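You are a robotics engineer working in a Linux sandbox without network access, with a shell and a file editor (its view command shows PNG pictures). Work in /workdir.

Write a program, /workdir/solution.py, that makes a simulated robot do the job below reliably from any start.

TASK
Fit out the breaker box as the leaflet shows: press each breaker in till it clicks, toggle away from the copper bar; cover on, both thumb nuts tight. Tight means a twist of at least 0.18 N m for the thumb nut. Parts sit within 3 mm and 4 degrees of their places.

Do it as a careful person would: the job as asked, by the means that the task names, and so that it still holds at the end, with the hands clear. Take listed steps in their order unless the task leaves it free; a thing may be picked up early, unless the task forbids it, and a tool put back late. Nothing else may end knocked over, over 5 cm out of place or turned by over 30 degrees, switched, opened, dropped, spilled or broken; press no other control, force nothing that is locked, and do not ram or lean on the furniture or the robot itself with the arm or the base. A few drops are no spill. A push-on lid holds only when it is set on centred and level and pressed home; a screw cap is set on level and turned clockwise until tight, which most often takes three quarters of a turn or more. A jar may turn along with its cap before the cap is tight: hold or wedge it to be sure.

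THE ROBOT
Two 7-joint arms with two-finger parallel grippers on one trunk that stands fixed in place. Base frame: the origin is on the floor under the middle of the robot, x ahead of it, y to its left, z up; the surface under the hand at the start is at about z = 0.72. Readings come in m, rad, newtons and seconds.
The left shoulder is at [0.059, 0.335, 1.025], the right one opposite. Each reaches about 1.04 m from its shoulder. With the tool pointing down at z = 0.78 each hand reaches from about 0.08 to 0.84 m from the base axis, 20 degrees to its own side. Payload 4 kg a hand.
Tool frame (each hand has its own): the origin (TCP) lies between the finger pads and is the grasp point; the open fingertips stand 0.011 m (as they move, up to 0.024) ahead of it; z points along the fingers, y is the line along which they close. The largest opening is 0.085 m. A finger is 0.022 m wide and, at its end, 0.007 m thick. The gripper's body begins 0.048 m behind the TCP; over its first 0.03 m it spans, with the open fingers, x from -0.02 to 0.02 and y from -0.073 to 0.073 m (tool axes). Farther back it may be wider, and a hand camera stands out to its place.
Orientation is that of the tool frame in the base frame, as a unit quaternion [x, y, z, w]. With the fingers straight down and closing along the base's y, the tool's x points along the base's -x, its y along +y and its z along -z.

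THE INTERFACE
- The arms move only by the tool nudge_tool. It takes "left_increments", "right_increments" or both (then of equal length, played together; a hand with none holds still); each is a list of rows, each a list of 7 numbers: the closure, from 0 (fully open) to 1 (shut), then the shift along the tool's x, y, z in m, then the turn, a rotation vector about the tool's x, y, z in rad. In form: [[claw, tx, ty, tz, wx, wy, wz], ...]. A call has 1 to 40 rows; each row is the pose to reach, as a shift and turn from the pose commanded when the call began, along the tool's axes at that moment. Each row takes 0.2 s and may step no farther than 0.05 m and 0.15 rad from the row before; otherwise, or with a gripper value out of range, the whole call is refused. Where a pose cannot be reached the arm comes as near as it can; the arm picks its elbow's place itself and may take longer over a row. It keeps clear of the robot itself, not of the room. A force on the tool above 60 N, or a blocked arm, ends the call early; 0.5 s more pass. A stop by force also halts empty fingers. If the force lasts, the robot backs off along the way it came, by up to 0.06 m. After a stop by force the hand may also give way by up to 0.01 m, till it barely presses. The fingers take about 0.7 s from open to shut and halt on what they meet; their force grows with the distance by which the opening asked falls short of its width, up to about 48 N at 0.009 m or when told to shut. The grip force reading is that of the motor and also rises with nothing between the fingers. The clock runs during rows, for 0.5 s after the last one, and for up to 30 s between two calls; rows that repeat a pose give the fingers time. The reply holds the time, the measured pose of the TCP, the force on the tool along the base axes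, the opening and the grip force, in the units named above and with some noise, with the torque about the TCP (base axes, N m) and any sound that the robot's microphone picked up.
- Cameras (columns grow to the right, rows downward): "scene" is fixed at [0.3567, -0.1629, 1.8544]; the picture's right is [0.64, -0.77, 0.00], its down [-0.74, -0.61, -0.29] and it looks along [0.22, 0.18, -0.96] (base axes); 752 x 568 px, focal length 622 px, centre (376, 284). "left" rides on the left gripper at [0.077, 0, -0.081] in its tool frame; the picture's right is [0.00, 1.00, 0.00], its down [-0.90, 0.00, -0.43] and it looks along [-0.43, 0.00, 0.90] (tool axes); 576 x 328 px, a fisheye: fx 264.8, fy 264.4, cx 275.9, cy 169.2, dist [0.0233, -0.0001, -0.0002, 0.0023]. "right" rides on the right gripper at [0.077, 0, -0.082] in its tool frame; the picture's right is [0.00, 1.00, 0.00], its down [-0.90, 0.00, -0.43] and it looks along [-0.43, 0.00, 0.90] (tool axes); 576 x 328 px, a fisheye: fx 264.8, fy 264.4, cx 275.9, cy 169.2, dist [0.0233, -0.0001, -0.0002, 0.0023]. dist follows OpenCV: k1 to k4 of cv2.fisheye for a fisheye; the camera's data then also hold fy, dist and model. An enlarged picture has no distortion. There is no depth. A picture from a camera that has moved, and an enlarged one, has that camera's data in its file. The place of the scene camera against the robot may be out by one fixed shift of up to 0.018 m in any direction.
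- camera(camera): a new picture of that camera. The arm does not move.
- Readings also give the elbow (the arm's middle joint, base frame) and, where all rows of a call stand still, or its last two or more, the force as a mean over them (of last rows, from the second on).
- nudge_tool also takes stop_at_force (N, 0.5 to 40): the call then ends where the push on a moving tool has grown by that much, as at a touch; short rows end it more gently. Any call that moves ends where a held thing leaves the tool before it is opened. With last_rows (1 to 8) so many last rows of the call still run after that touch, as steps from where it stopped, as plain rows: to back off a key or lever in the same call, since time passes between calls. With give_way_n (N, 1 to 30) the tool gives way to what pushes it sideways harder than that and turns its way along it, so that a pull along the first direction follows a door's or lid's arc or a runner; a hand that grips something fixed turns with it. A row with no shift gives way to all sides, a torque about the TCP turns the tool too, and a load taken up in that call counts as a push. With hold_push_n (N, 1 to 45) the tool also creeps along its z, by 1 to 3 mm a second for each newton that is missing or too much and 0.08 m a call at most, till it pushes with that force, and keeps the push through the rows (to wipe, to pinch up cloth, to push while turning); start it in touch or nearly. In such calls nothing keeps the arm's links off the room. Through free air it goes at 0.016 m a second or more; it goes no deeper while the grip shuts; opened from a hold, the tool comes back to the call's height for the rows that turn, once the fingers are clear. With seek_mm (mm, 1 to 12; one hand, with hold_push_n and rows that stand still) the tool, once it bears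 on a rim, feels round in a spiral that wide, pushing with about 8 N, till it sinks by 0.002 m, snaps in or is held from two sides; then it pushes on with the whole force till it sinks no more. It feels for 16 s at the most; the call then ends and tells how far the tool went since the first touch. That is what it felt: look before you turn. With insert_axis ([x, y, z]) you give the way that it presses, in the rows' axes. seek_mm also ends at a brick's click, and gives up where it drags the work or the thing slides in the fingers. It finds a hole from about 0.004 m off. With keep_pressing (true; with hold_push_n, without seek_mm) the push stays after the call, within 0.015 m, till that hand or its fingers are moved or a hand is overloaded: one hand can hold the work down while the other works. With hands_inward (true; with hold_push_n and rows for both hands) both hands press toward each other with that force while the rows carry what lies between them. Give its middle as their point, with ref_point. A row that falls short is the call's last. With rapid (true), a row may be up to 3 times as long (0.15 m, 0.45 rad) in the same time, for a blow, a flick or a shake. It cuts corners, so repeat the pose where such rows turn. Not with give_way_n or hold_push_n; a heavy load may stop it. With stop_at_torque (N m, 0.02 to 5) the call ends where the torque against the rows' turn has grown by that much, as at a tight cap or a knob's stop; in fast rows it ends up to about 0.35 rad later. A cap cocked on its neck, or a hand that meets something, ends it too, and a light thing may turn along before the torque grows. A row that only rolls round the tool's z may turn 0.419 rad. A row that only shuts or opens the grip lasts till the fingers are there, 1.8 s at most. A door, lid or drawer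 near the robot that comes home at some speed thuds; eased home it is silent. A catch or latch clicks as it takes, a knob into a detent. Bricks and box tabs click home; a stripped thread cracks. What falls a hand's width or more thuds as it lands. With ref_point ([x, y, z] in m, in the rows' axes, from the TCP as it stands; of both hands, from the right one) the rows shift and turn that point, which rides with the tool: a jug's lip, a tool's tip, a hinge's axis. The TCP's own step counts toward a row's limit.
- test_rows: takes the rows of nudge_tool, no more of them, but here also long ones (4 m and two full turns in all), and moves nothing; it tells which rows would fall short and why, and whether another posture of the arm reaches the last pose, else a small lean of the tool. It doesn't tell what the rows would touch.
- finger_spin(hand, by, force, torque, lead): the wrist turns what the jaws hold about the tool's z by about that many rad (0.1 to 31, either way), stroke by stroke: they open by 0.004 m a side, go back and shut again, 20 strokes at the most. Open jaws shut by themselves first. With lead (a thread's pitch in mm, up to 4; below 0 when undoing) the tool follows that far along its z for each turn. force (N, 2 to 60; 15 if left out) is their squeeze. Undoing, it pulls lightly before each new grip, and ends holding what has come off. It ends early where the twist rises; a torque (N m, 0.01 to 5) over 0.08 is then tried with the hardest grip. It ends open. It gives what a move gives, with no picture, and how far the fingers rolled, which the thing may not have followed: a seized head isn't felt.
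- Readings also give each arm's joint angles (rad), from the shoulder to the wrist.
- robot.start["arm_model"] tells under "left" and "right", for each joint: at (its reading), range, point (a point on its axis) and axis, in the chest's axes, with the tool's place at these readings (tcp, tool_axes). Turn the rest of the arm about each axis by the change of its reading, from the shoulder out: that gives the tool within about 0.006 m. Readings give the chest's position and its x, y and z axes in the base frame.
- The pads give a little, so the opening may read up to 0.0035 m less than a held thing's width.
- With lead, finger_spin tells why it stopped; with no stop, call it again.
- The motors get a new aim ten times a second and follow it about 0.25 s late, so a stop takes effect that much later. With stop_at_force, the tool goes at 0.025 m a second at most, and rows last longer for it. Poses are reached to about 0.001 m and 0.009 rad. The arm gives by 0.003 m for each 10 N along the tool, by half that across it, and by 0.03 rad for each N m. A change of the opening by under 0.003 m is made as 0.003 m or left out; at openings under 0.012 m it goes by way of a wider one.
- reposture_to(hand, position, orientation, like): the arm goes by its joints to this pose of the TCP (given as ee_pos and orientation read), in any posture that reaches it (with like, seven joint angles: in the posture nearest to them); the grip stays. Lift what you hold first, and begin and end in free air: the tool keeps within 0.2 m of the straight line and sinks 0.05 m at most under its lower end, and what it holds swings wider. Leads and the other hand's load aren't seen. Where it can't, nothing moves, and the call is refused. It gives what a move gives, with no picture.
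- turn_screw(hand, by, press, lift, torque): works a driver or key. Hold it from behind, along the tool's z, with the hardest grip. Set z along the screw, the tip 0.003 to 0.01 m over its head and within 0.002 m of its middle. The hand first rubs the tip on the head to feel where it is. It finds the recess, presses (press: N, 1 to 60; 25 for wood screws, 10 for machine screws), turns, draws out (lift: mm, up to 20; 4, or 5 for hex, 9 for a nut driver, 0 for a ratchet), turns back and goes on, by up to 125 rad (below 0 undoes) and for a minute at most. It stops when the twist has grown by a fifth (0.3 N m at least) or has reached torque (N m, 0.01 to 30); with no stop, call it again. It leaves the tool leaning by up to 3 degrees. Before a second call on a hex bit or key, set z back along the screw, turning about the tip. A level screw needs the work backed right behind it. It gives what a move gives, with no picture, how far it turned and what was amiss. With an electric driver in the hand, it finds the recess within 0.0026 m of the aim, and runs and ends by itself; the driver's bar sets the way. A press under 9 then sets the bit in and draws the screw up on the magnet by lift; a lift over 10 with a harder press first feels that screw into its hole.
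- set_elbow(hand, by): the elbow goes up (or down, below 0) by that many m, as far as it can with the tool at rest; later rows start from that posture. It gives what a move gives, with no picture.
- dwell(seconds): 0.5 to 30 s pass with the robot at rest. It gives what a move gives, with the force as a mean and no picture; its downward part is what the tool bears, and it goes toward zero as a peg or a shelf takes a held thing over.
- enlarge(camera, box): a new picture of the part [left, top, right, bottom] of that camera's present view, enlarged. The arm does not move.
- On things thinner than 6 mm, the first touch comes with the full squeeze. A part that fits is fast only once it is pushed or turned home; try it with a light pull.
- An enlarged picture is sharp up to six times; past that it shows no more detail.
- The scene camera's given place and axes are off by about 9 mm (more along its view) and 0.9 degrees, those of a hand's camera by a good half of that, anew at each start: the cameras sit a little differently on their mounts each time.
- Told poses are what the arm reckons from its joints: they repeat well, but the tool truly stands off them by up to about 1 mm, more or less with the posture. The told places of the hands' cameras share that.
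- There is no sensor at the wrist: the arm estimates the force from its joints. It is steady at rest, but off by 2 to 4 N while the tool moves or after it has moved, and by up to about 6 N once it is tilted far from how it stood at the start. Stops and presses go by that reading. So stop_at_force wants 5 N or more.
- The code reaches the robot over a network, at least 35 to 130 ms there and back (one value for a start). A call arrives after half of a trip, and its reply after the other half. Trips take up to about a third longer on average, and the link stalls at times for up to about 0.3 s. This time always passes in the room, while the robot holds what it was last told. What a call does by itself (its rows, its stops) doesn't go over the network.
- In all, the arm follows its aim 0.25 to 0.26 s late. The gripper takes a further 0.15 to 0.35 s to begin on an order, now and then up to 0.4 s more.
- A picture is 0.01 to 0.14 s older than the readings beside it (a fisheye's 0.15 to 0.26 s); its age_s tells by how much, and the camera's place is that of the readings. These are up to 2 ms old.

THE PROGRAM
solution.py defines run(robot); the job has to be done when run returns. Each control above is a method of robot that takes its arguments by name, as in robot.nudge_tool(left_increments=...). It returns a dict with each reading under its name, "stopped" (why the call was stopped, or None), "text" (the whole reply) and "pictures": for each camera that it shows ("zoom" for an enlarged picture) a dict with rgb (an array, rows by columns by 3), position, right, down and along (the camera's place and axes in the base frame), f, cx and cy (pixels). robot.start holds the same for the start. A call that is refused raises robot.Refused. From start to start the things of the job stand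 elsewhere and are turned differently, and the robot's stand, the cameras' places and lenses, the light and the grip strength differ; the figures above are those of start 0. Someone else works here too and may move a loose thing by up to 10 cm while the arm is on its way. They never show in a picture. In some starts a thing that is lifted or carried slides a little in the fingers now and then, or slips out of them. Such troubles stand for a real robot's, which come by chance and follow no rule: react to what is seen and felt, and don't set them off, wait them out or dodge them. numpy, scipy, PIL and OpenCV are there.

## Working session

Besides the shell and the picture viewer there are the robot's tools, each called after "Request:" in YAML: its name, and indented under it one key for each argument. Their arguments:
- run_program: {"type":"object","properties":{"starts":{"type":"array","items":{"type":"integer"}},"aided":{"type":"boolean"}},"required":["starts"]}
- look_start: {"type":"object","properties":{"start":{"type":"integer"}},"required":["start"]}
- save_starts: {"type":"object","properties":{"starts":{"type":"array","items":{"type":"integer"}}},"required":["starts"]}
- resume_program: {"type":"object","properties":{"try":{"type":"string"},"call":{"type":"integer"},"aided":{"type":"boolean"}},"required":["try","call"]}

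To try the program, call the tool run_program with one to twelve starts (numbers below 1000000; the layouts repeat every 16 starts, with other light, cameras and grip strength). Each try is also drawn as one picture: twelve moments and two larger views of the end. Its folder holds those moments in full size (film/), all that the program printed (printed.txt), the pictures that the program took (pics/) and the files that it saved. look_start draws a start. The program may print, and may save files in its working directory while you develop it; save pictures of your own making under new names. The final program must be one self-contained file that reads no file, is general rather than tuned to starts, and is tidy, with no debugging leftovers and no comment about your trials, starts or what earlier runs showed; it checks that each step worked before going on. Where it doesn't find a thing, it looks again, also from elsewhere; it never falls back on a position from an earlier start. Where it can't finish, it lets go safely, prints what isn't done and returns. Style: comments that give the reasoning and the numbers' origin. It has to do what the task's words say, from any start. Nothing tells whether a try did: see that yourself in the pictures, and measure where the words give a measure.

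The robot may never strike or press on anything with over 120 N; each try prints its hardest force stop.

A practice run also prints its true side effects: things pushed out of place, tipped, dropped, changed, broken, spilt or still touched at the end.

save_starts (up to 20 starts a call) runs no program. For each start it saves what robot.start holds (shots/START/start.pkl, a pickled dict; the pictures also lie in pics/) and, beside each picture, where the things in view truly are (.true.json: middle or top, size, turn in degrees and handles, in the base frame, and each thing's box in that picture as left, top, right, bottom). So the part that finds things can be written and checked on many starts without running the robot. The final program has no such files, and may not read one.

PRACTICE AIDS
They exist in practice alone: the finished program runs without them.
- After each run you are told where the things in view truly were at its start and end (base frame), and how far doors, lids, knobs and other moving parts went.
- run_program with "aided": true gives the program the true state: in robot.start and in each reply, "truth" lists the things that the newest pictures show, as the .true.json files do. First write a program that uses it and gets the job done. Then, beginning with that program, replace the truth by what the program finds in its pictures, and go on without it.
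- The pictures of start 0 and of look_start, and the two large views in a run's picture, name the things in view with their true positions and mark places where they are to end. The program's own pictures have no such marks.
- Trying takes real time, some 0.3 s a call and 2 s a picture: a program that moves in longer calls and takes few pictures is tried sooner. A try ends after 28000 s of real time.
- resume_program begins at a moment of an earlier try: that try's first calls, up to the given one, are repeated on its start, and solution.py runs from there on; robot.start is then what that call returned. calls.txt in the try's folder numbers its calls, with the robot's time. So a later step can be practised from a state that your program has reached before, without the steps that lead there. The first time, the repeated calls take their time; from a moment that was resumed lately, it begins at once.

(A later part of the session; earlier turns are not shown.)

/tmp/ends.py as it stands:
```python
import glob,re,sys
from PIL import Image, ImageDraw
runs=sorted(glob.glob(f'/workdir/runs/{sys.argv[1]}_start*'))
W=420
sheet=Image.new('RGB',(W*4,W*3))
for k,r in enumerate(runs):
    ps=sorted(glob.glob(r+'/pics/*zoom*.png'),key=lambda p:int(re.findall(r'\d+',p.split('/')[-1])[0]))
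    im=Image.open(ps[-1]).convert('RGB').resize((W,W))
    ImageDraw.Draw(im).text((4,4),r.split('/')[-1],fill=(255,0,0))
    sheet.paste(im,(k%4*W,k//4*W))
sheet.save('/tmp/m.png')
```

Request:
run_program:
  starts: [156,154,147,149,144,145,146,150,151,152,155,159]
  aided: false

```text
start 156: the program ran to its end; ended at 1707 s after 635 calls; force stops 0; side effects: none; picture: runs/060_start156/film.png
truly, at the start (base frame, m): breaker cover middle [0.595, -0.41, 0.753], turned -90.0 degrees; double breaker middle [0.709, 0.387, 0.753], turned 90.0 degrees; ground-fault breaker middle [0.634, 0.158, 0.744], turned 6.0 degrees; single breaker middle [0.787, 0.201, 0.744], turned -11.0 degrees; single breaker middle [0.722, 0.292, 0.744], turned -16.0 degrees; ground-fault breaker middle [0.737, -0.032, 0.744], turned -97.0 degrees; single breaker middle [0.642, 0.27, 0.744], turned -114.0 degrees; single breaker middle [0.713, 0.185, 0.744], turned -96.0 degrees; thumb nut middle [0.743, -0.146, 0.74], turned 172.0 degrees; thumb nut middle [0.762, -0.372, 0.74], turned -133.0 degrees; breaker box middle [0.595, -0.07, 0.771], turned -90.0 degrees; breaker box kit board middle [0.64, -0.11, 0.73], turned -90.0 degrees; breaker box leaflet middle [0.903, -0.11, 0.853], turned -90.0 degrees
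truly, at the end (base frame, m): breaker cover middle [0.595, -0.07, 0.811], turned -90.0 degrees; double breaker middle [0.596, 0.006, 0.782], turned -90.0 degrees; ground-fault breaker middle [0.596, -0.032, 0.782], turned -90.0 degrees; single breaker middle [0.596, -0.159, 0.782], turned -90.0 degrees; single breaker middle [0.596, -0.133, 0.782], turned -90.0 degrees; ground-fault breaker middle [0.596, -0.108, 0.782], turned -90.0 degrees; single breaker middle [0.596, -0.057, 0.782], turned -90.0 degrees; single breaker middle [0.596, -0.082, 0.782], turned -90.0 degrees; thumb nut middle [0.596, -0.199, 0.809], turned 178.0 degrees; thumb nut middle [0.596, 0.059, 0.809], turned 45.0 degrees
Trouble: the ground-fault breaker slipped in the right hand.
Trouble: the single breaker slipped in the left hand.
Trouble: the single breaker slipped in the left hand.
Done.

start 154: the program ran to its end; ended at 1510 s after 532 calls; force stops 0; side effects: none; picture: runs/060_start154/film.png
truly, at the start (base frame, m): breaker cover middle [0.595, -0.41, 0.753], turned -90.0 degrees; double breaker middle [0.725, 0.357, 0.757], turned -16.0 degrees; ground-fault breaker middle [0.466, 0.22, 0.742], turned 180.0 degrees; single breaker middle [0.591, 0.228, 0.744], turned 92.0 degrees; single breaker middle [0.653, 0.394, 0.74], turned 90.0 degrees; ground-fault breaker middle [0.83, 0.205, 0.739], turned 0.0 degrees; single breaker middle [0.524, 0.341, 0.744], turned 108.0 degrees; single breaker middle [0.601, 0.131, 0.744], turned 172.0 degrees; thumb nut middle [0.795, -0.385, 0.74], turned 14.0 degrees; thumb nut middle [0.722, -0.21, 0.74], turned -36.0 degrees; breaker box middle [0.595, -0.07, 0.771], turned -90.0 degrees; breaker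 box kit board middle [0.64, -0.11, 0.73], turned -90.0 degrees
truly, at the end (base frame, m): breaker cover middle [0.595, -0.07, 0.811], turned -90.0 degrees; double breaker middle [0.596, 0.007, 0.782], turned -90.0 degrees; ground-fault breaker middle [0.596, -0.031, 0.782], turned -90.0 degrees; single breaker middle [0.596, -0.057, 0.782], turned -90.0 degrees; single breaker middle [0.596, -0.133, 0.782], turned -90.0 degrees; ground-fault breaker middle [0.596, -0.107, 0.782], turned -90.0 degrees; single breaker middle [0.596, -0.082, 0.782], turned -90.0 degrees; single breaker middle [0.596, -0.158, 0.782], turned -90.0 degrees; thumb nut middle [0.596, -0.198, 0.809], turned -43.0 degrees; thumb nut middle [0.596, 0.06, 0.809], turned 47.0 degrees
Done.

start 147: the program ran to its end; ended at 1730 s after 614 calls; force stops 0; side effects: none; picture: runs/060_start147/film.png
truly, at the start (base frame, m): breaker cover middle [0.595, -0.31, 0.753], turned -90.0 degrees; double breaker middle [0.759, 0.465, 0.757], turned 125.0 degrees; ground-fault breaker middle [0.631, 0.477, 0.743], turned 90.0 degrees; single breaker middle [0.525, 0.24, 0.744], turned -39.0 degrees; single breaker middle [0.698, 0.289, 0.744], turned -141.0 degrees; ground-fault breaker middle [0.66, 0.228, 0.744], turned -89.0 degrees; single breaker middle [0.551, 0.369, 0.744], turned -58.0 degrees; single breaker middle [0.658, 0.387, 0.744], turned -88.0 degrees; thumb nut middle [0.758, -0.385, 0.74], turned 0.0 degrees; thumb nut middle [0.816, -0.35, 0.733], turned -86.0 degrees; breaker box middle [0.595, 0.03, 0.771], turned -90.0 degrees; breaker box kit board middle [0.64, -0.01, 0.73], turned -90.0 degrees
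truly, at the end (base frame, m): breaker cover middle [0.596, 0.031, 0.811], turned -90.0 degrees; double breaker middle [0.596, 0.107, 0.782], turned -90.0 degrees; ground-fault breaker middle [0.596, 0.069, 0.782], turned -90.0 degrees; single breaker middle [0.596, -0.058, 0.782], turned -90.0 degrees; single breaker middle [0.596, -0.033, 0.782], turned -90.0 degrees; ground-fault breaker middle [0.596, -0.007, 0.782], turned -90.0 degrees; single breaker middle [0.596, 0.018, 0.782], turned -90.0 degrees; single breaker middle [0.596, 0.043, 0.782], turned -90.0 degrees; thumb nut middle [0.596, 0.16, 0.809], turned -25.0 degrees; thumb nut middle [0.596, -0.098, 0.809], turned 34.0 degrees
Trouble: the single breaker slipped in the left hand.
Trouble: the thumb nut slipped in the right hand.
Trouble: the thumb nut slipped in the right hand.
Trouble: the thumb nut slipped in the left hand.
Done.

start 149: the program ran to its end; ended at 1415 s after 476 calls; force stops 0; side effects: none; picture: runs/060_start149/film.png
truly, at the start (base frame, m): breaker cover middle [0.595, -0.36, 0.753], turned -90.0 degrees; double breaker middle [0.724, 0.409, 0.757], turned 85.0 degrees; ground-fault breaker middle [0.519, 0.287, 0.744], turned 85.0 degrees; single breaker middle [0.461, 0.167, 0.74], turned 180.0 degrees; single breaker middle [0.618, 0.421, 0.744], turned 86.0 degrees; ground-fault breaker middle [0.785, 0.208, 0.744], turned -3.0 degrees; single breaker middle [0.501, 0.364, 0.744], turned 9.0 degrees; single breaker middle [0.686, 0.198, 0.744], turned 49.0 degrees; thumb nut middle [0.719, -0.158, 0.74], turned -60.0 degrees; thumb nut middle [0.796, -0.38, 0.74], turned 65.0 degrees; breaker box middle [0.595, -0.02, 0.771], turned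 -90.0 degrees; breaker box kit board middle [0.64, -0.06, 0.73], turned -90.0 degrees
truly, at the end (base frame, m): breaker cover middle [0.595, -0.019, 0.811], turned -90.0 degrees; double breaker middle [0.596, 0.057, 0.782], turned -90.0 degrees; ground-fault breaker middle [0.596, 0.019, 0.782], turned -90.0 degrees; single breaker middle [0.595, -0.108, 0.782], turned -90.0 degrees; single breaker middle [0.596, -0.007, 0.782], turned -90.0 degrees; ground-fault breaker middle [0.596, -0.058, 0.782], turned -90.0 degrees; single breaker middle [0.596, -0.032, 0.782], turned -90.0 degrees; single breaker middle [0.595, -0.083, 0.782], turned -90.0 degrees; thumb nut middle [0.596, 0.109, 0.809], turned 23.0 degrees; thumb nut middle [0.595, -0.149, 0.809], turned -74.0 degrees
Trouble: the fingers met something on their way to the single breaker.
Done.

start 144: the program ran to its end; ended at 1467 s after 511 calls; force stops 0; side effects: none; picture: runs/060_start144/film.png
truly, at the start (base frame, m): breaker cover middle [0.595, -0.41, 0.753], turned -90.0 degrees; double breaker middle [0.626, 0.138, 0.757], turned -20.0 degrees; ground-fault breaker middle [0.463, 0.212, 0.741], turned -180.0 degrees; single breaker middle [0.745, 0.368, 0.744], turned 79.0 degrees; single breaker middle [0.477, 0.316, 0.744], turned -180.0 degrees; ground-fault breaker middle [0.771, 0.129, 0.744], turned 164.0 degrees; single breaker middle [0.628, 0.386, 0.741], turned 90.0 degrees; single breaker middle [0.821, 0.196, 0.74], turned 0.0 degrees; thumb nut middle [0.729, -0.378, 0.74], turned -161.0 degrees; thumb nut middle [0.745, -0.248, 0.74], turned 116.0 degrees; breaker box middle [0.595, -0.07, 0.771], turned -90.0 degrees; breaker box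 kit board middle [0.64, -0.11, 0.73], turned -90.0 degrees
truly, at the end (base frame, m): breaker cover middle [0.596, -0.07, 0.811], turned -90.0 degrees; double breaker middle [0.596, 0.006, 0.782], turned -90.0 degrees; ground-fault breaker middle [0.596, -0.032, 0.782], turned -90.0 degrees; single breaker middle [0.596, -0.133, 0.782], turned -90.0 degrees; single breaker middle [0.596, -0.057, 0.782], turned -90.0 degrees; ground-fault breaker middle [0.596, -0.108, 0.782], turned -90.0 degrees; single breaker middle [0.596, -0.082, 0.782], turned -90.0 degrees; single breaker middle [0.596, -0.159, 0.782], turned -90.0 degrees; thumb nut middle [0.596, 0.059, 0.809], turned -12.0 degrees; thumb nut middle [0.596, -0.199, 0.809], turned -178.0 degrees
Done.

start 145: the program ran to its end; ended at 1808 s after 681 calls; force stops 0; side effects: none; picture: runs/060_start145/film.png
truly, at the start (base frame, m): breaker cover middle [0.595, -0.26, 0.753], turned -90.0 degrees; double breaker middle [0.829, 0.301, 0.751], turned -5.0 degrees; ground-fault breaker middle [0.541, 0.533, 0.742], turned 90.0 degrees; single breaker middle [0.74, 0.491, 0.744], turned 162.0 degrees; single breaker middle [0.744, 0.29, 0.744], turned 122.0 degrees; ground-fault breaker middle [0.683, 0.404, 0.744], turned 92.0 degrees; single breaker middle [0.648, 0.328, 0.744], turned 128.0 degrees; single breaker middle [0.459, 0.257, 0.74], turned -180.0 degrees; thumb nut middle [0.734, -0.071, 0.74], turned -94.0 degrees; thumb nut middle [0.765, -0.21, 0.74], turned 83.0 degrees; breaker box middle [0.595, 0.08, 0.771], turned -90.0 degrees; breaker box kit board middle [0.639, 0.04, 0.73], turned -90.0 degrees
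truly, at the end (base frame, m): breaker cover middle [0.595, 0.079, 0.811], turned -90.0 degrees; double breaker middle [0.595, 0.156, 0.782], turned -90.0 degrees; ground-fault breaker middle [0.595, 0.118, 0.782], turned -90.0 degrees; single breaker middle [0.595, 0.067, 0.782], turned -90.0 degrees; single breaker middle [0.595, 0.016, 0.782], turned -90.0 degrees; ground-fault breaker middle [0.595, 0.042, 0.782], turned -90.0 degrees; single breaker middle [0.595, 0.093, 0.782], turned -90.0 degrees; single breaker middle [0.595, -0.009, 0.782], turned -90.0 degrees; thumb nut middle [0.595, -0.049, 0.809], turned 158.0 degrees; thumb nut middle [0.595, 0.209, 0.809], turned 90.0 degrees
Trouble: the ground-fault breaker slipped in the left hand.
Trouble: the ground-fault breaker slipped in the left hand.
Trouble: the ground-fault breaker slipped in the left hand.
Trouble: the fingers met something on their way to the ground-fault breaker.
Trouble: the single breaker slipped in the right hand.
Trouble: the ground-fault breaker has slid in the fingers.
Trouble: the ground-fault breaker slipped in the left hand.
Done.

start 146: the program ran to its end; ended at 1399 s after 491 calls; force stops 0; side effects: none; picture: runs/060_start146/film.png
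truly, at the start (base frame, m): breaker cover middle [0.645, -0.41, 0.753], turned -90.0 degrees; double breaker middle [0.749, 0.408, 0.751], turned 90.0 degrees; ground-fault breaker middle [0.592, 0.388, 0.741], turned 90.0 degrees; single breaker middle [0.62, 0.245, 0.744], turned 168.0 degrees; single breaker middle [0.525, 0.262, 0.744], turned -180.0 degrees; ground-fault breaker middle [0.681, 0.285, 0.744], turned 3.0 degrees; single breaker middle [0.764, 0.285, 0.744], turned 18.0 degrees; single breaker middle [0.77, 0.123, 0.744], turned 86.0 degrees; thumb nut middle [0.816, -0.266, 0.74], turned 176.0 degrees; thumb nut middle [0.762, -0.331, 0.74], turned 179.0 degrees; breaker box middle [0.645, -0.07, 0.771], turned -90.0 degrees; breaker box kit board middle [0.69, -0.11, 0.73], turned -90.0 degrees
truly, at the end (base frame, m): breaker cover middle [0.646, -0.07, 0.811], turned -90.0 degrees; double breaker middle [0.646, 0.007, 0.782], turned -90.0 degrees; ground-fault breaker middle [0.646, -0.108, 0.782], turned -90.0 degrees; single breaker middle [0.646, -0.133, 0.782], turned -90.0 degrees; single breaker middle [0.646, -0.057, 0.782], turned -90.0 degrees; ground-fault breaker middle [0.646, -0.032, 0.782], turned -90.0 degrees; single breaker middle [0.646, -0.082, 0.782], turned -90.0 degrees; single breaker middle [0.646, -0.159, 0.782], turned -90.0 degrees; thumb nut middle [0.646, -0.199, 0.809], turned -117.0 degrees; thumb nut middle [0.646, 0.059, 0.809], turned -82.0 degrees
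Trouble: the single breaker slipped in the right hand.
Done.

start 150: the program ran to its end; ended at 1976 s after 725 calls; force stops 0; side effects: none; picture: runs/060_start150/film.png
truly, at the start (base frame, m): breaker cover middle [0.595, -0.41, 0.753], turned -90.0 degrees; double breaker middle [0.461, 0.335, 0.754], turned -180.0 degrees; ground-fault breaker middle [0.587, 0.39, 0.74], turned 90.0 degrees; single breaker middle [0.461, 0.171, 0.741], turned -180.0 degrees; single breaker middle [0.714, 0.121, 0.744], turned 40.0 degrees; ground-fault breaker middle [0.722, 0.038, 0.744], turned -23.0 degrees; single breaker middle [0.706, 0.392, 0.74], turned 90.0 degrees; single breaker middle [0.793, 0.169, 0.744], turned -13.0 degrees; thumb nut middle [0.765, -0.476, 0.74], turned 45.0 degrees; thumb nut middle [0.724, -0.219, 0.74], turned 41.0 degrees; breaker box middle [0.595, -0.07, 0.771], turned -90.0 degrees; breaker box kit board middle [0.64, -0.11, 0.73], turned -90.0 degrees
truly, at the end (base frame, m): breaker cover middle [0.596, -0.069, 0.811], turned -90.0 degrees; double breaker middle [0.595, 0.007, 0.782], turned -90.0 degrees; ground-fault breaker middle [0.595, -0.031, 0.782], turned -90.0 degrees; single breaker middle [0.596, -0.057, 0.782], turned -90.0 degrees; single breaker middle [0.596, -0.082, 0.782], turned -90.0 degrees; ground-fault breaker middle [0.596, -0.107, 0.782], turned -90.0 degrees; single breaker middle [0.596, -0.158, 0.782], turned -90.0 degrees; single breaker middle [0.596, -0.133, 0.782], turned -90.0 degrees; thumb nut middle [0.596, -0.198, 0.809], turned -126.0 degrees; thumb nut middle [0.595, 0.06, 0.809], turned 89.0 degrees
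Trouble: the double breaker slipped in the left hand.
Trouble: the double breaker slipped in the left hand.
Trouble: the single breaker slipped in the right hand.
Trouble: the ground-fault breaker slipped in the left hand.
Trouble: the ground-fault breaker slipped in the left hand.
Trouble: the ground-fault breaker has slid in the fingers.
Trouble: the single breaker slipped in the right hand.
Trouble: the grip on the single breaker is 0 mm wide.
Trouble: the thumb nut does not get tight.
Done.

start 151: the program ran to its end; ended at 1639 s after 565 calls; force stops 0; side effects: none; picture: runs/060_start151/film.png
truly, at the start (base frame, m): breaker cover middle [0.645, -0.31, 0.753], turned -90.0 degrees; double breaker middle [0.734, 0.47, 0.757], turned 97.0 degrees; ground-fault breaker middle [0.682, 0.29, 0.744], turned 4.0 degrees; single breaker middle [0.784, 0.13, 0.744], turned -158.0 degrees; single breaker middle [0.613, 0.476, 0.743], turned 90.0 degrees; ground-fault breaker middle [0.759, 0.377, 0.744], turned -127.0 degrees; single breaker middle [0.555, 0.399, 0.744], turned -117.0 degrees; single breaker middle [0.852, 0.348, 0.744], turned -18.0 degrees; thumb nut middle [0.781, -0.392, 0.74], turned 101.0 degrees; thumb nut middle [0.767, -0.339, 0.74], turned 90.0 degrees; breaker box middle [0.645, 0.03, 0.771], turned -90.0 degrees; breaker box kit board middle [0.69, -0.01, 0.73], turned -90.0 degrees
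truly, at the end (base frame, m): breaker cover middle [0.647, 0.031, 0.811], turned -90.0 degrees; double breaker middle [0.646, 0.107, 0.782], turned -90.0 degrees; ground-fault breaker middle [0.646, 0.069, 0.782], turned -90.0 degrees; single breaker middle [0.646, -0.058, 0.782], turned -90.0 degrees; single breaker middle [0.646, 0.018, 0.782], turned -90.0 degrees; ground-fault breaker middle [0.646, -0.008, 0.782], turned -90.0 degrees; single breaker middle [0.646, 0.043, 0.782], turned -90.0 degrees; single breaker middle [0.646, -0.033, 0.782], turned -90.0 degrees; thumb nut middle [0.646, 0.159, 0.809], turned -132.0 degrees; thumb nut middle [0.646, -0.099, 0.809], turned 17.0 degrees
Done.

start 152: the program ran to its end; ended at 1555 s after 552 calls; force stops 0; side effects: none; picture: runs/060_start152/film.png
truly, at the start (base frame, m): breaker cover middle [0.595, -0.31, 0.753], turned -90.0 degrees; double breaker middle [0.748, 0.414, 0.757], turned 44.0 degrees; ground-fault breaker middle [0.743, 0.333, 0.744], turned -42.0 degrees; single breaker middle [0.731, 0.094, 0.744], turned 179.0 degrees; single breaker middle [0.462, 0.302, 0.741], turned -180.0 degrees; ground-fault breaker middle [0.736, 0.19, 0.744], turned 137.0 degrees; single breaker middle [0.639, 0.446, 0.744], turned -25.0 degrees; single breaker middle [0.737, -0.02, 0.744], turned -135.0 degrees; thumb nut middle [0.793, -0.318, 0.74], turned 94.0 degrees; thumb nut middle [0.721, -0.24, 0.74], turned -15.0 degrees; breaker box middle [0.595, 0.03, 0.771], turned -90.0 degrees; breaker box kit board middle [0.64, -0.01, 0.73], turned -90.0 degrees
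truly, at the end (base frame, m): breaker cover middle [0.596, 0.03, 0.811], turned -91.0 degrees; double breaker middle [0.596, 0.107, 0.782], turned -91.0 degrees; ground-fault breaker middle [0.596, 0.068, 0.782], turned -90.0 degrees; single breaker middle [0.596, -0.033, 0.782], turned -90.0 degrees; single breaker middle [0.596, 0.043, 0.782], turned -90.0 degrees; ground-fault breaker middle [0.596, -0.008, 0.782], turned -90.0 degrees; single breaker middle [0.596, 0.018, 0.782], turned -91.0 degrees; single breaker middle [0.596, -0.059, 0.782], turned -90.0 degrees; thumb nut middle [0.595, -0.099, 0.809], turned -40.0 degrees; thumb nut middle [0.596, 0.159, 0.809], turned 70.0 degrees
Trouble: the thumb nut slipped in the left hand.
Done.

start 155: the program ran to its end; ended at 1484 s after 503 calls; force stops 0; side effects: none; picture: runs/060_start155/film.png
truly, at the start (base frame, m): breaker cover middle [0.595, -0.41, 0.753], turned -90.0 degrees; double breaker middle [0.769, 0.34, 0.757], turned -150.0 degrees; ground-fault breaker middle [0.6, 0.215, 0.744], turned 177.0 degrees; single breaker middle [0.831, 0.188, 0.739], turned 0.0 degrees; single breaker middle [0.603, 0.396, 0.739], turned 90.0 degrees; ground-fault breaker middle [0.651, 0.121, 0.744], turned 84.0 degrees; single breaker middle [0.732, 0.228, 0.744], turned -99.0 degrees; single breaker middle [0.731, -0.127, 0.744], turned 157.0 degrees; thumb nut middle [0.746, -0.213, 0.74], turned -70.0 degrees; thumb nut middle [0.767, -0.435, 0.74], turned 95.0 degrees; breaker box middle [0.595, -0.07, 0.771], turned -90.0 degrees; breaker box kit board middle [0.64, -0.11, 0.73], turned -90.0 degrees; breaker box leaflet middle [0.902, -0.11, 0.853], turned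 -90.0 degrees
truly, at the end (base frame, m): breaker cover middle [0.596, -0.07, 0.811], turned -90.0 degrees; double breaker middle [0.596, 0.007, 0.782], turned -90.0 degrees; ground-fault breaker middle [0.596, -0.032, 0.782], turned -90.0 degrees; single breaker middle [0.596, -0.133, 0.782], turned -90.0 degrees; single breaker middle [0.596, -0.082, 0.782], turned -90.0 degrees; ground-fault breaker middle [0.596, -0.108, 0.782], turned -90.0 degrees; single breaker middle [0.596, -0.057, 0.782], turned -90.0 degrees; single breaker middle [0.596, -0.159, 0.782], turned -90.0 degrees; thumb nut middle [0.596, 0.059, 0.809], turned -120.0 degrees; thumb nut middle [0.596, -0.199, 0.809], turned 152.0 degrees
Trouble: the single breaker slipped in the left hand.
Done.

start 159: the program ran to its end; ended at 1301 s after 428 calls; force stops 0; side effects: none; picture: runs/060_start159/film.png
truly, at the start (base frame, m): breaker cover middle [0.595, -0.36, 0.753], turned -90.0 degrees; double breaker middle [0.703, 0.394, 0.757], turned -177.0 degrees; ground-fault breaker middle [0.494, 0.213, 0.744], turned 105.0 degrees; single breaker middle [0.624, 0.28, 0.744], turned 78.0 degrees; single breaker middle [0.568, 0.395, 0.744], turned -51.0 degrees; ground-fault breaker middle [0.768, 0.228, 0.744], turned 3.0 degrees; single breaker middle [0.762, 0.396, 0.769], turned -169.0 degrees; single breaker middle [0.756, -0.123, 0.744], turned 14.0 degrees; thumb nut middle [0.765, -0.431, 0.74], turned -167.0 degrees; thumb nut middle [0.78, -0.383, 0.74], turned -111.0 degrees; breaker box middle [0.595, -0.02, 0.771], turned -90.0 degrees; breaker box kit board middle [0.64, -0.06, 0.73], turned -90.0 degrees
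truly, at the end (base frame, m): breaker cover middle [0.595, -0.02, 0.811], turned -90.0 degrees; double breaker middle [0.595, 0.057, 0.782], turned -90.0 degrees; ground-fault breaker middle [0.595, 0.019, 0.782], turned -90.0 degrees; single breaker middle [0.595, -0.032, 0.782], turned -90.0 degrees; single breaker middle [0.595, -0.083, 0.782], turned -90.0 degrees; ground-fault breaker middle [0.595, -0.058, 0.782], turned -90.0 degrees; single breaker middle [0.595, -0.007, 0.782], turned -90.0 degrees; single breaker middle [0.595, -0.108, 0.782], turned -90.0 degrees; thumb nut middle [0.595, 0.11, 0.809], turned -130.0 degrees; thumb nut middle [0.595, -0.148, 0.809], turned 39.0 degrees
Done.
```

```bash
cd /workdir && cp solution.py /tmp/final_060.py && rm -rf /tmp/src_060 && cp -r src /tmp/src_060 && python3 /tmp/ends.py 060 && cat runs/060_start150/printed.txt && tail -60 runs/060_start150/calls.txt | cut -c1-220
```

```text
Trouble: the double breaker slipped in the left hand.
Trouble: the double breaker slipped in the left hand.
Trouble: the single breaker slipped in the right hand.
Trouble: the ground-fault breaker slipped in the left hand.
Trouble: the ground-fault breaker slipped in the left hand.
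Trouble: the ground-fault breaker has slid in the fingers.
Trouble: the single breaker slipped in the right hand.
Trouble: the grip on the single breaker is 0 mm wide.
Trouble: the thumb nut does not get tight.
Done.
666 1644.8 s nudge_tool
667 1655.2 s nudge_tool
668 1657.0 s nudge_tool
669 1657.1 s enlarge
670 1659.4 s nudge_tool
671 1661.4 s nudge_tool
672 1663.2 s nudge_tool
673 1664.8 s nudge_tool
674 1666.9 s nudge_tool
675 1667.0 s enlarge
676 1671.3 s nudge_tool
677 1671.4 s enlarge
678 1675.3 s nudge_tool
679 1676.3 s nudge_tool
680 1676.4 s enlarge
681 1677.9 s nudge_tool
682 1679.1 s nudge_tool
683 1680.9 s nudge_tool
684 1684.7 s nudge_tool
685 1686.9 s nudge_tool
686 1688.3 s nudge_tool
687 1689.5 s nudge_tool
688 1691.5 s nudge_tool
689 1693.3 s nudge_tool
690 1696.3 s nudge_tool
691 1697.3 s nudge_tool
692 1697.4 s enlarge
693 1702.0 s nudge_tool
694 1706.4 s nudge_tool
695 1706.7 s enlarge
696 1709.1 s nudge_tool
697 1709.2 s enlarge
698 1710.4 s nudge_tool
699 1712.0 s nudge_tool
700 1778.7 s finger_spin
701 1851.7 s finger_spin
702 1897.5 s finger_spin
703 1899.3 s nudge_tool
704 1901.1 s nudge_tool
705 1903.9 s nudge_tool
706 1903.9 s enlarge
707 1906.7 s nudge_tool
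708 1906.8 s enlarge
709 1909.4 s nudge_tool
710 1909.5 s enlarge
711 1910.7 s nudge_tool
712 1912.3 s nudge_tool
713 1928.7 s finger_spin
714 1940.5 s finger_spin
715 1953.0 s finger_spin
716 1954.2 s nudge_tool
717 1956.0 s nudge_tool
718 1958.3 s nudge_tool
719 1958.4 s enlarge
720 1963.0 s nudge_tool
721 1967.4 s nudge_tool
722 1969.0 s nudge_tool
723 1969.1 s enlarge
724 1971.1 s nudge_tool
725 1975.5 s nudge_tool
```

View /tmp/m.png

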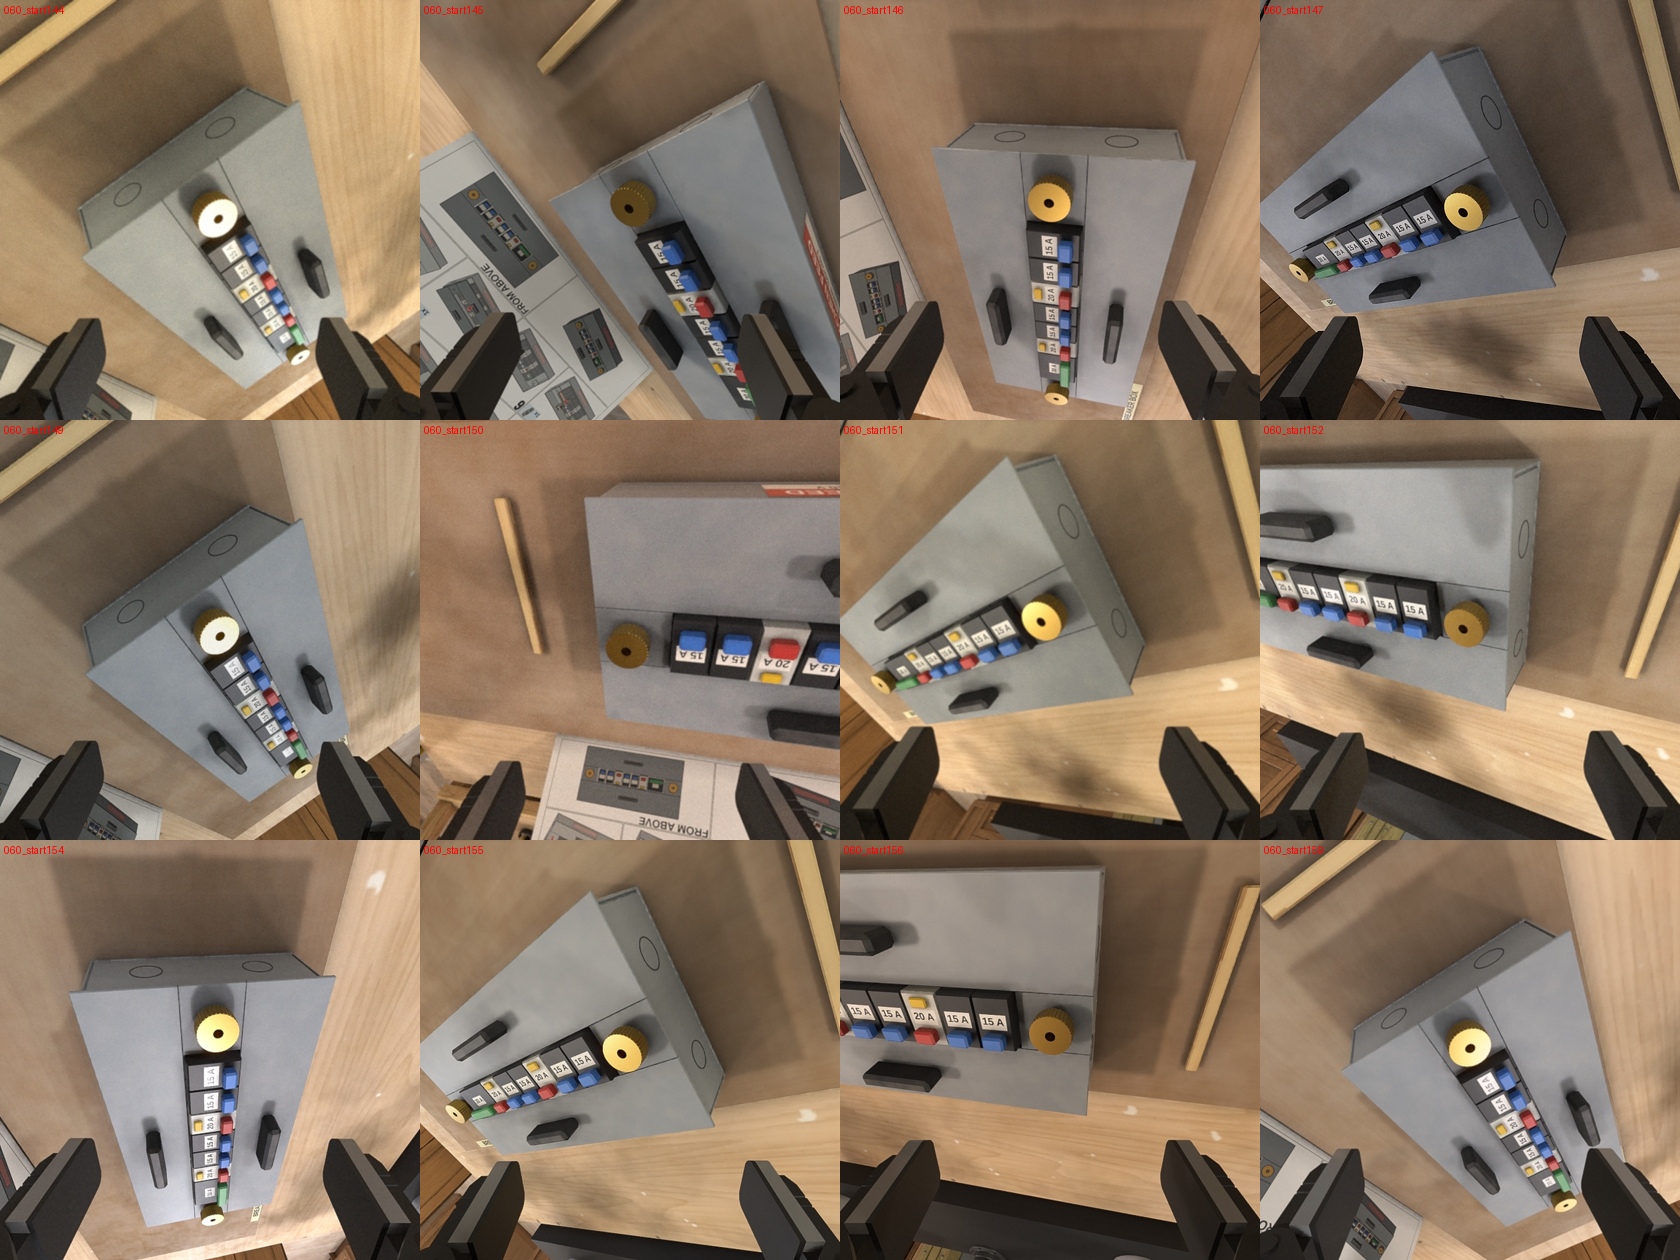

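```bash
cd /workdir && grep -n "get tight" solution.py && awk '/def tighten/,/^def [a-z_]+\(.*\):$/' solution.py | head -5; n=$(grep -n "get tight" solution.py | head -1 | cut -d: -f1); sed -n "$((n-75)),$((n+45))p" solution.py; ls runs/060_start150
```

```text
2251:            raise Trouble("the thumb nut does not get tight")
    def tighten(self, nut):
        """Runs the nut at a pose down its thread, and tightens it."""
        hand, grasp = self.grasp_in_box(NUT_KIND, nut)
        hand.grasp, hand.opening = grasp, grasp.opening * MM
        # With the tips 9 mm over the hub's end, the fingers turn over the breakers' noses.
        back = self.wind_back(hand, top)
        # The thread takes a nut that is up to 2.5 mm off the stud's axis.
        for x, y in ((0, 0), (2, 0), (-2, 0), (0, 2), (0, -2)):
            self.lower(hand, self.box.pose @ top @ shift(z=18 * MM) @ back, 20)
            self.aim(hand)
            goal = self.box.pose @ top @ shift(x * MM, y * MM) @ back
            if not self.held_right(hand, goal):
                raise Trouble("the thumb nut has slid in the fingers")
            self.lower(hand, shift(z=5 * MM) @ goal, 10)
            self.lower(hand, shift(z=-6 * MM) @ goal)
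            hand.play([hand.commanded], settle=5, hold_push_n=6)
            nut = hand.commanded @ hand.hold
            turning = [nut @ turn(z=-angle) @ inverse(hand.hold) for angle in np.linspace(0, 2, 16)]
            self.mind_load(hand, hand.play(turning, hold_push_n=6))
            if self.is_fast(hand):
                return self.let_go(hand)
            self.lift(hand, 12 * MM)
        raise Trouble("the thumb nut does not take the thread", hand.load.middle)

    def wind_back(self, hand, top):
        """Turns the held nut over its stud till the last joint has 2 rad to go clockwise. Gives that turn.

        Where there is a choice, the camera is brought to the outer side, from which it sees the box.
        """
        def stance(yaw):
            return self.box.pose @ top @ shift(z=25 * MM) @ turn(z=yaw) @ inverse(hand.hold)

        roll = hand.kinematics.sense * hand.read("joint angles")[6]
        yaws = roll - np.linspace(0.4 - JOINT_HIGH[6], JOINT_HIGH[6] - 2.3, 13)
        outward = self.box.pose[:3, :3] @ unit(top[:3, 3])
        yaw = max(yaws, key=lambda yaw: stance(yaw)[:3, 0] @ outward - 0.1 * abs(yaw))
        self.mind_load(hand, hand.play([stance(angle) for angle in np.linspace(0, yaw, 8)], settle=1))
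        return turn(z=yaw)

    def find_on_stud(self, seat):
        """The pose of a nut that was put on its stud, as seen from two sides."""
        views = self.look_round(apply(self.box.pose @ seat, NUT.middle), 0.2, 0.12)
        self.check_box(views)
        value, place = max((merit(NUT_KIND, self.box.pose @ seat @ shift(z=height * MM), views, ON_STUD, FINE, ())
                            for height in (0, THREAD / 2, THREAD)), key=lambda pair: pair[0])
        if value > SURE:
            return place
        if self.doubt:                     # not there at a second look either
            self.note(self.fitted - 1)
        raise Trouble("the thumb nut is not on its stud", place[:3, 3])

    def tighten(self, nut):
        """Runs the nut at a pose down its thread, and tightens it."""
        hand, grasp = self.grasp_in_box(NUT_KIND, nut)
        hand.grasp, hand.opening = grasp, grasp.opening * MM
        # With the tips 9 mm over the hub's end, the fingers turn over the breakers' noses.
        tool = nut @ shift(z=1.5 * MM) @ grasp.tool
        self.travel(hand, shift(z=35 * MM) @ tool)
        view = hand.look(apply(nut, NUT.middle), 40 * MM)
        value, seen = merit(NUT_KIND, nut, [view], FLAT, FINE, ())
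        hand.commanded, tool = view.tool, shift(*(seen - nut)[:2, 3]) @ tool
        if value > SURE:
            hand.play([shift(z=20 * MM) @ tool], settle=2)
            hand.commanded = hand.tool
            hand.feel(tool, 8)
        if not hand.is_at(tool):
            raise Trouble("the fingers do not get round the thumb nut")
        # 0.18 N m are asked for, and the wrist's reckoning is good to 0.1. The pads of a weak grip may
        # slip before 0.3; where that keeps happening, a smaller margin has to do.
        torque = max(0.3 - 0.04 * self.doubt, 0.22)
        for _ in range(6):
            reply = hand.call("finger_spin", hand=hand.name, by=31, lead=1.0, torque=torque)
            tight = "torque" in (reply["stopped"] or "") and reply["fingers rolled"] < 1.5
            if tight:                      # one more pull, for good measure
                hand.call("finger_spin", hand=hand.name, by=1.5, lead=1.0, torque=0.4)
            if tight or "nothing" in (reply["stopped"] or ""):
                break
        hand.commanded, hand.opening = hand.tool, hand.read("grip_width")
        self.let_go(hand)
        if not tight:
            raise Trouble("the thumb nut does not get tight")


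def run(robot):
    job = Job(robot)
    while job.steps and job.insist(job.steps[0][1]):
        job.steps.pop(0)
    job.finish()
    print("Not done: " + ", ".join(name for name, _ in job.steps) if job.steps else "Done.")
calls.txt
film
film.png
pics
printed.txt
solution.py
```

```bash
cd /workdir && cmp solution.py runs/060_start159/solution.py && echo "same as tested"; grep -nE "^\s*(import|from) " solution.py; echo ---; grep -nE "\bopen\(|pickle|imwrite|imread|np\.(save|load)|truth|DEBUG|TODO|debug" solution.py; echo ---; grep -niE "start [0-9]|earlier run|trial|\btries\b" solution.py; echo ---; grep -n "print(" solution.py; echo ---; grep -lE "slipped|slid" runs/060_start*/printed.txt | wc -l; awk 'length>120' solution.py | wc -l
```

```text
same as tested
9:from contextlib import suppress
10:from functools import cached_property, lru_cache, partial
11:from itertools import islice, product
13:import cv2
14:import numpy as np
15:from scipy.spatial import ConvexHull
16:from scipy.spatial.transform import Rotation
1385:        from those of the earlier views. The point lies 10 degrees over the camera's axis,
---
---
565:    tries: how many of the guesses at one spot to fit.
568:    def __init__(self, name, shape, paints, rests, leans, yaws, grain, tries=12):
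570:        self.yaws, self.grain, self.tries = yaws, grain, tries
592:    kind.on_head = Kind(name, kind.shape, paints, ON_HEAD, [], 24, 4 * MM, tries=20)
605:                [turn(y=-angle * DEG) for angle in range(0, 181, 18)], 12, 4 * MM, tries=26)
791:    return sift(kind, places, views, others, 1, kind.tries)
808:        group, places, tries = places[near], places[~near], []
809:        while len(group) and len(tries) < patience:
810:            tries.append(group[0])
812:        useful = best_views(views, Thing(kind, tries[0]), others)
814:        rated = [merit(kind, place, useful, leeway, coarse, others) for place in tries]
1414:            views, trials = [hand.look()], []
1417:                trials.append((calibrate(hand, views, None, (6, 6, 4, 2, 1, 1), [1] * 6)[1], hand.mount))
1418:            hand.mount = max(trials, key=lambda trial: trial[0])[1]
1546:            patience = kind.tries * (3 if ways is kind.leans else 1)
1730:        first = len(self.failed.get(thing, ())) // 2 % len(means)      # each means gets two tries in turn
2041:        """Eases off, and tries the held part with a light pull.
---
2079:                print(f"Trouble: {trouble}.")
2091:                print(f"Trouble: {trouble}.")
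2259:    print("Not done: " + ", ".join(name for name, _ in job.steps) if job.steps else "Done.")
---
7
0
```

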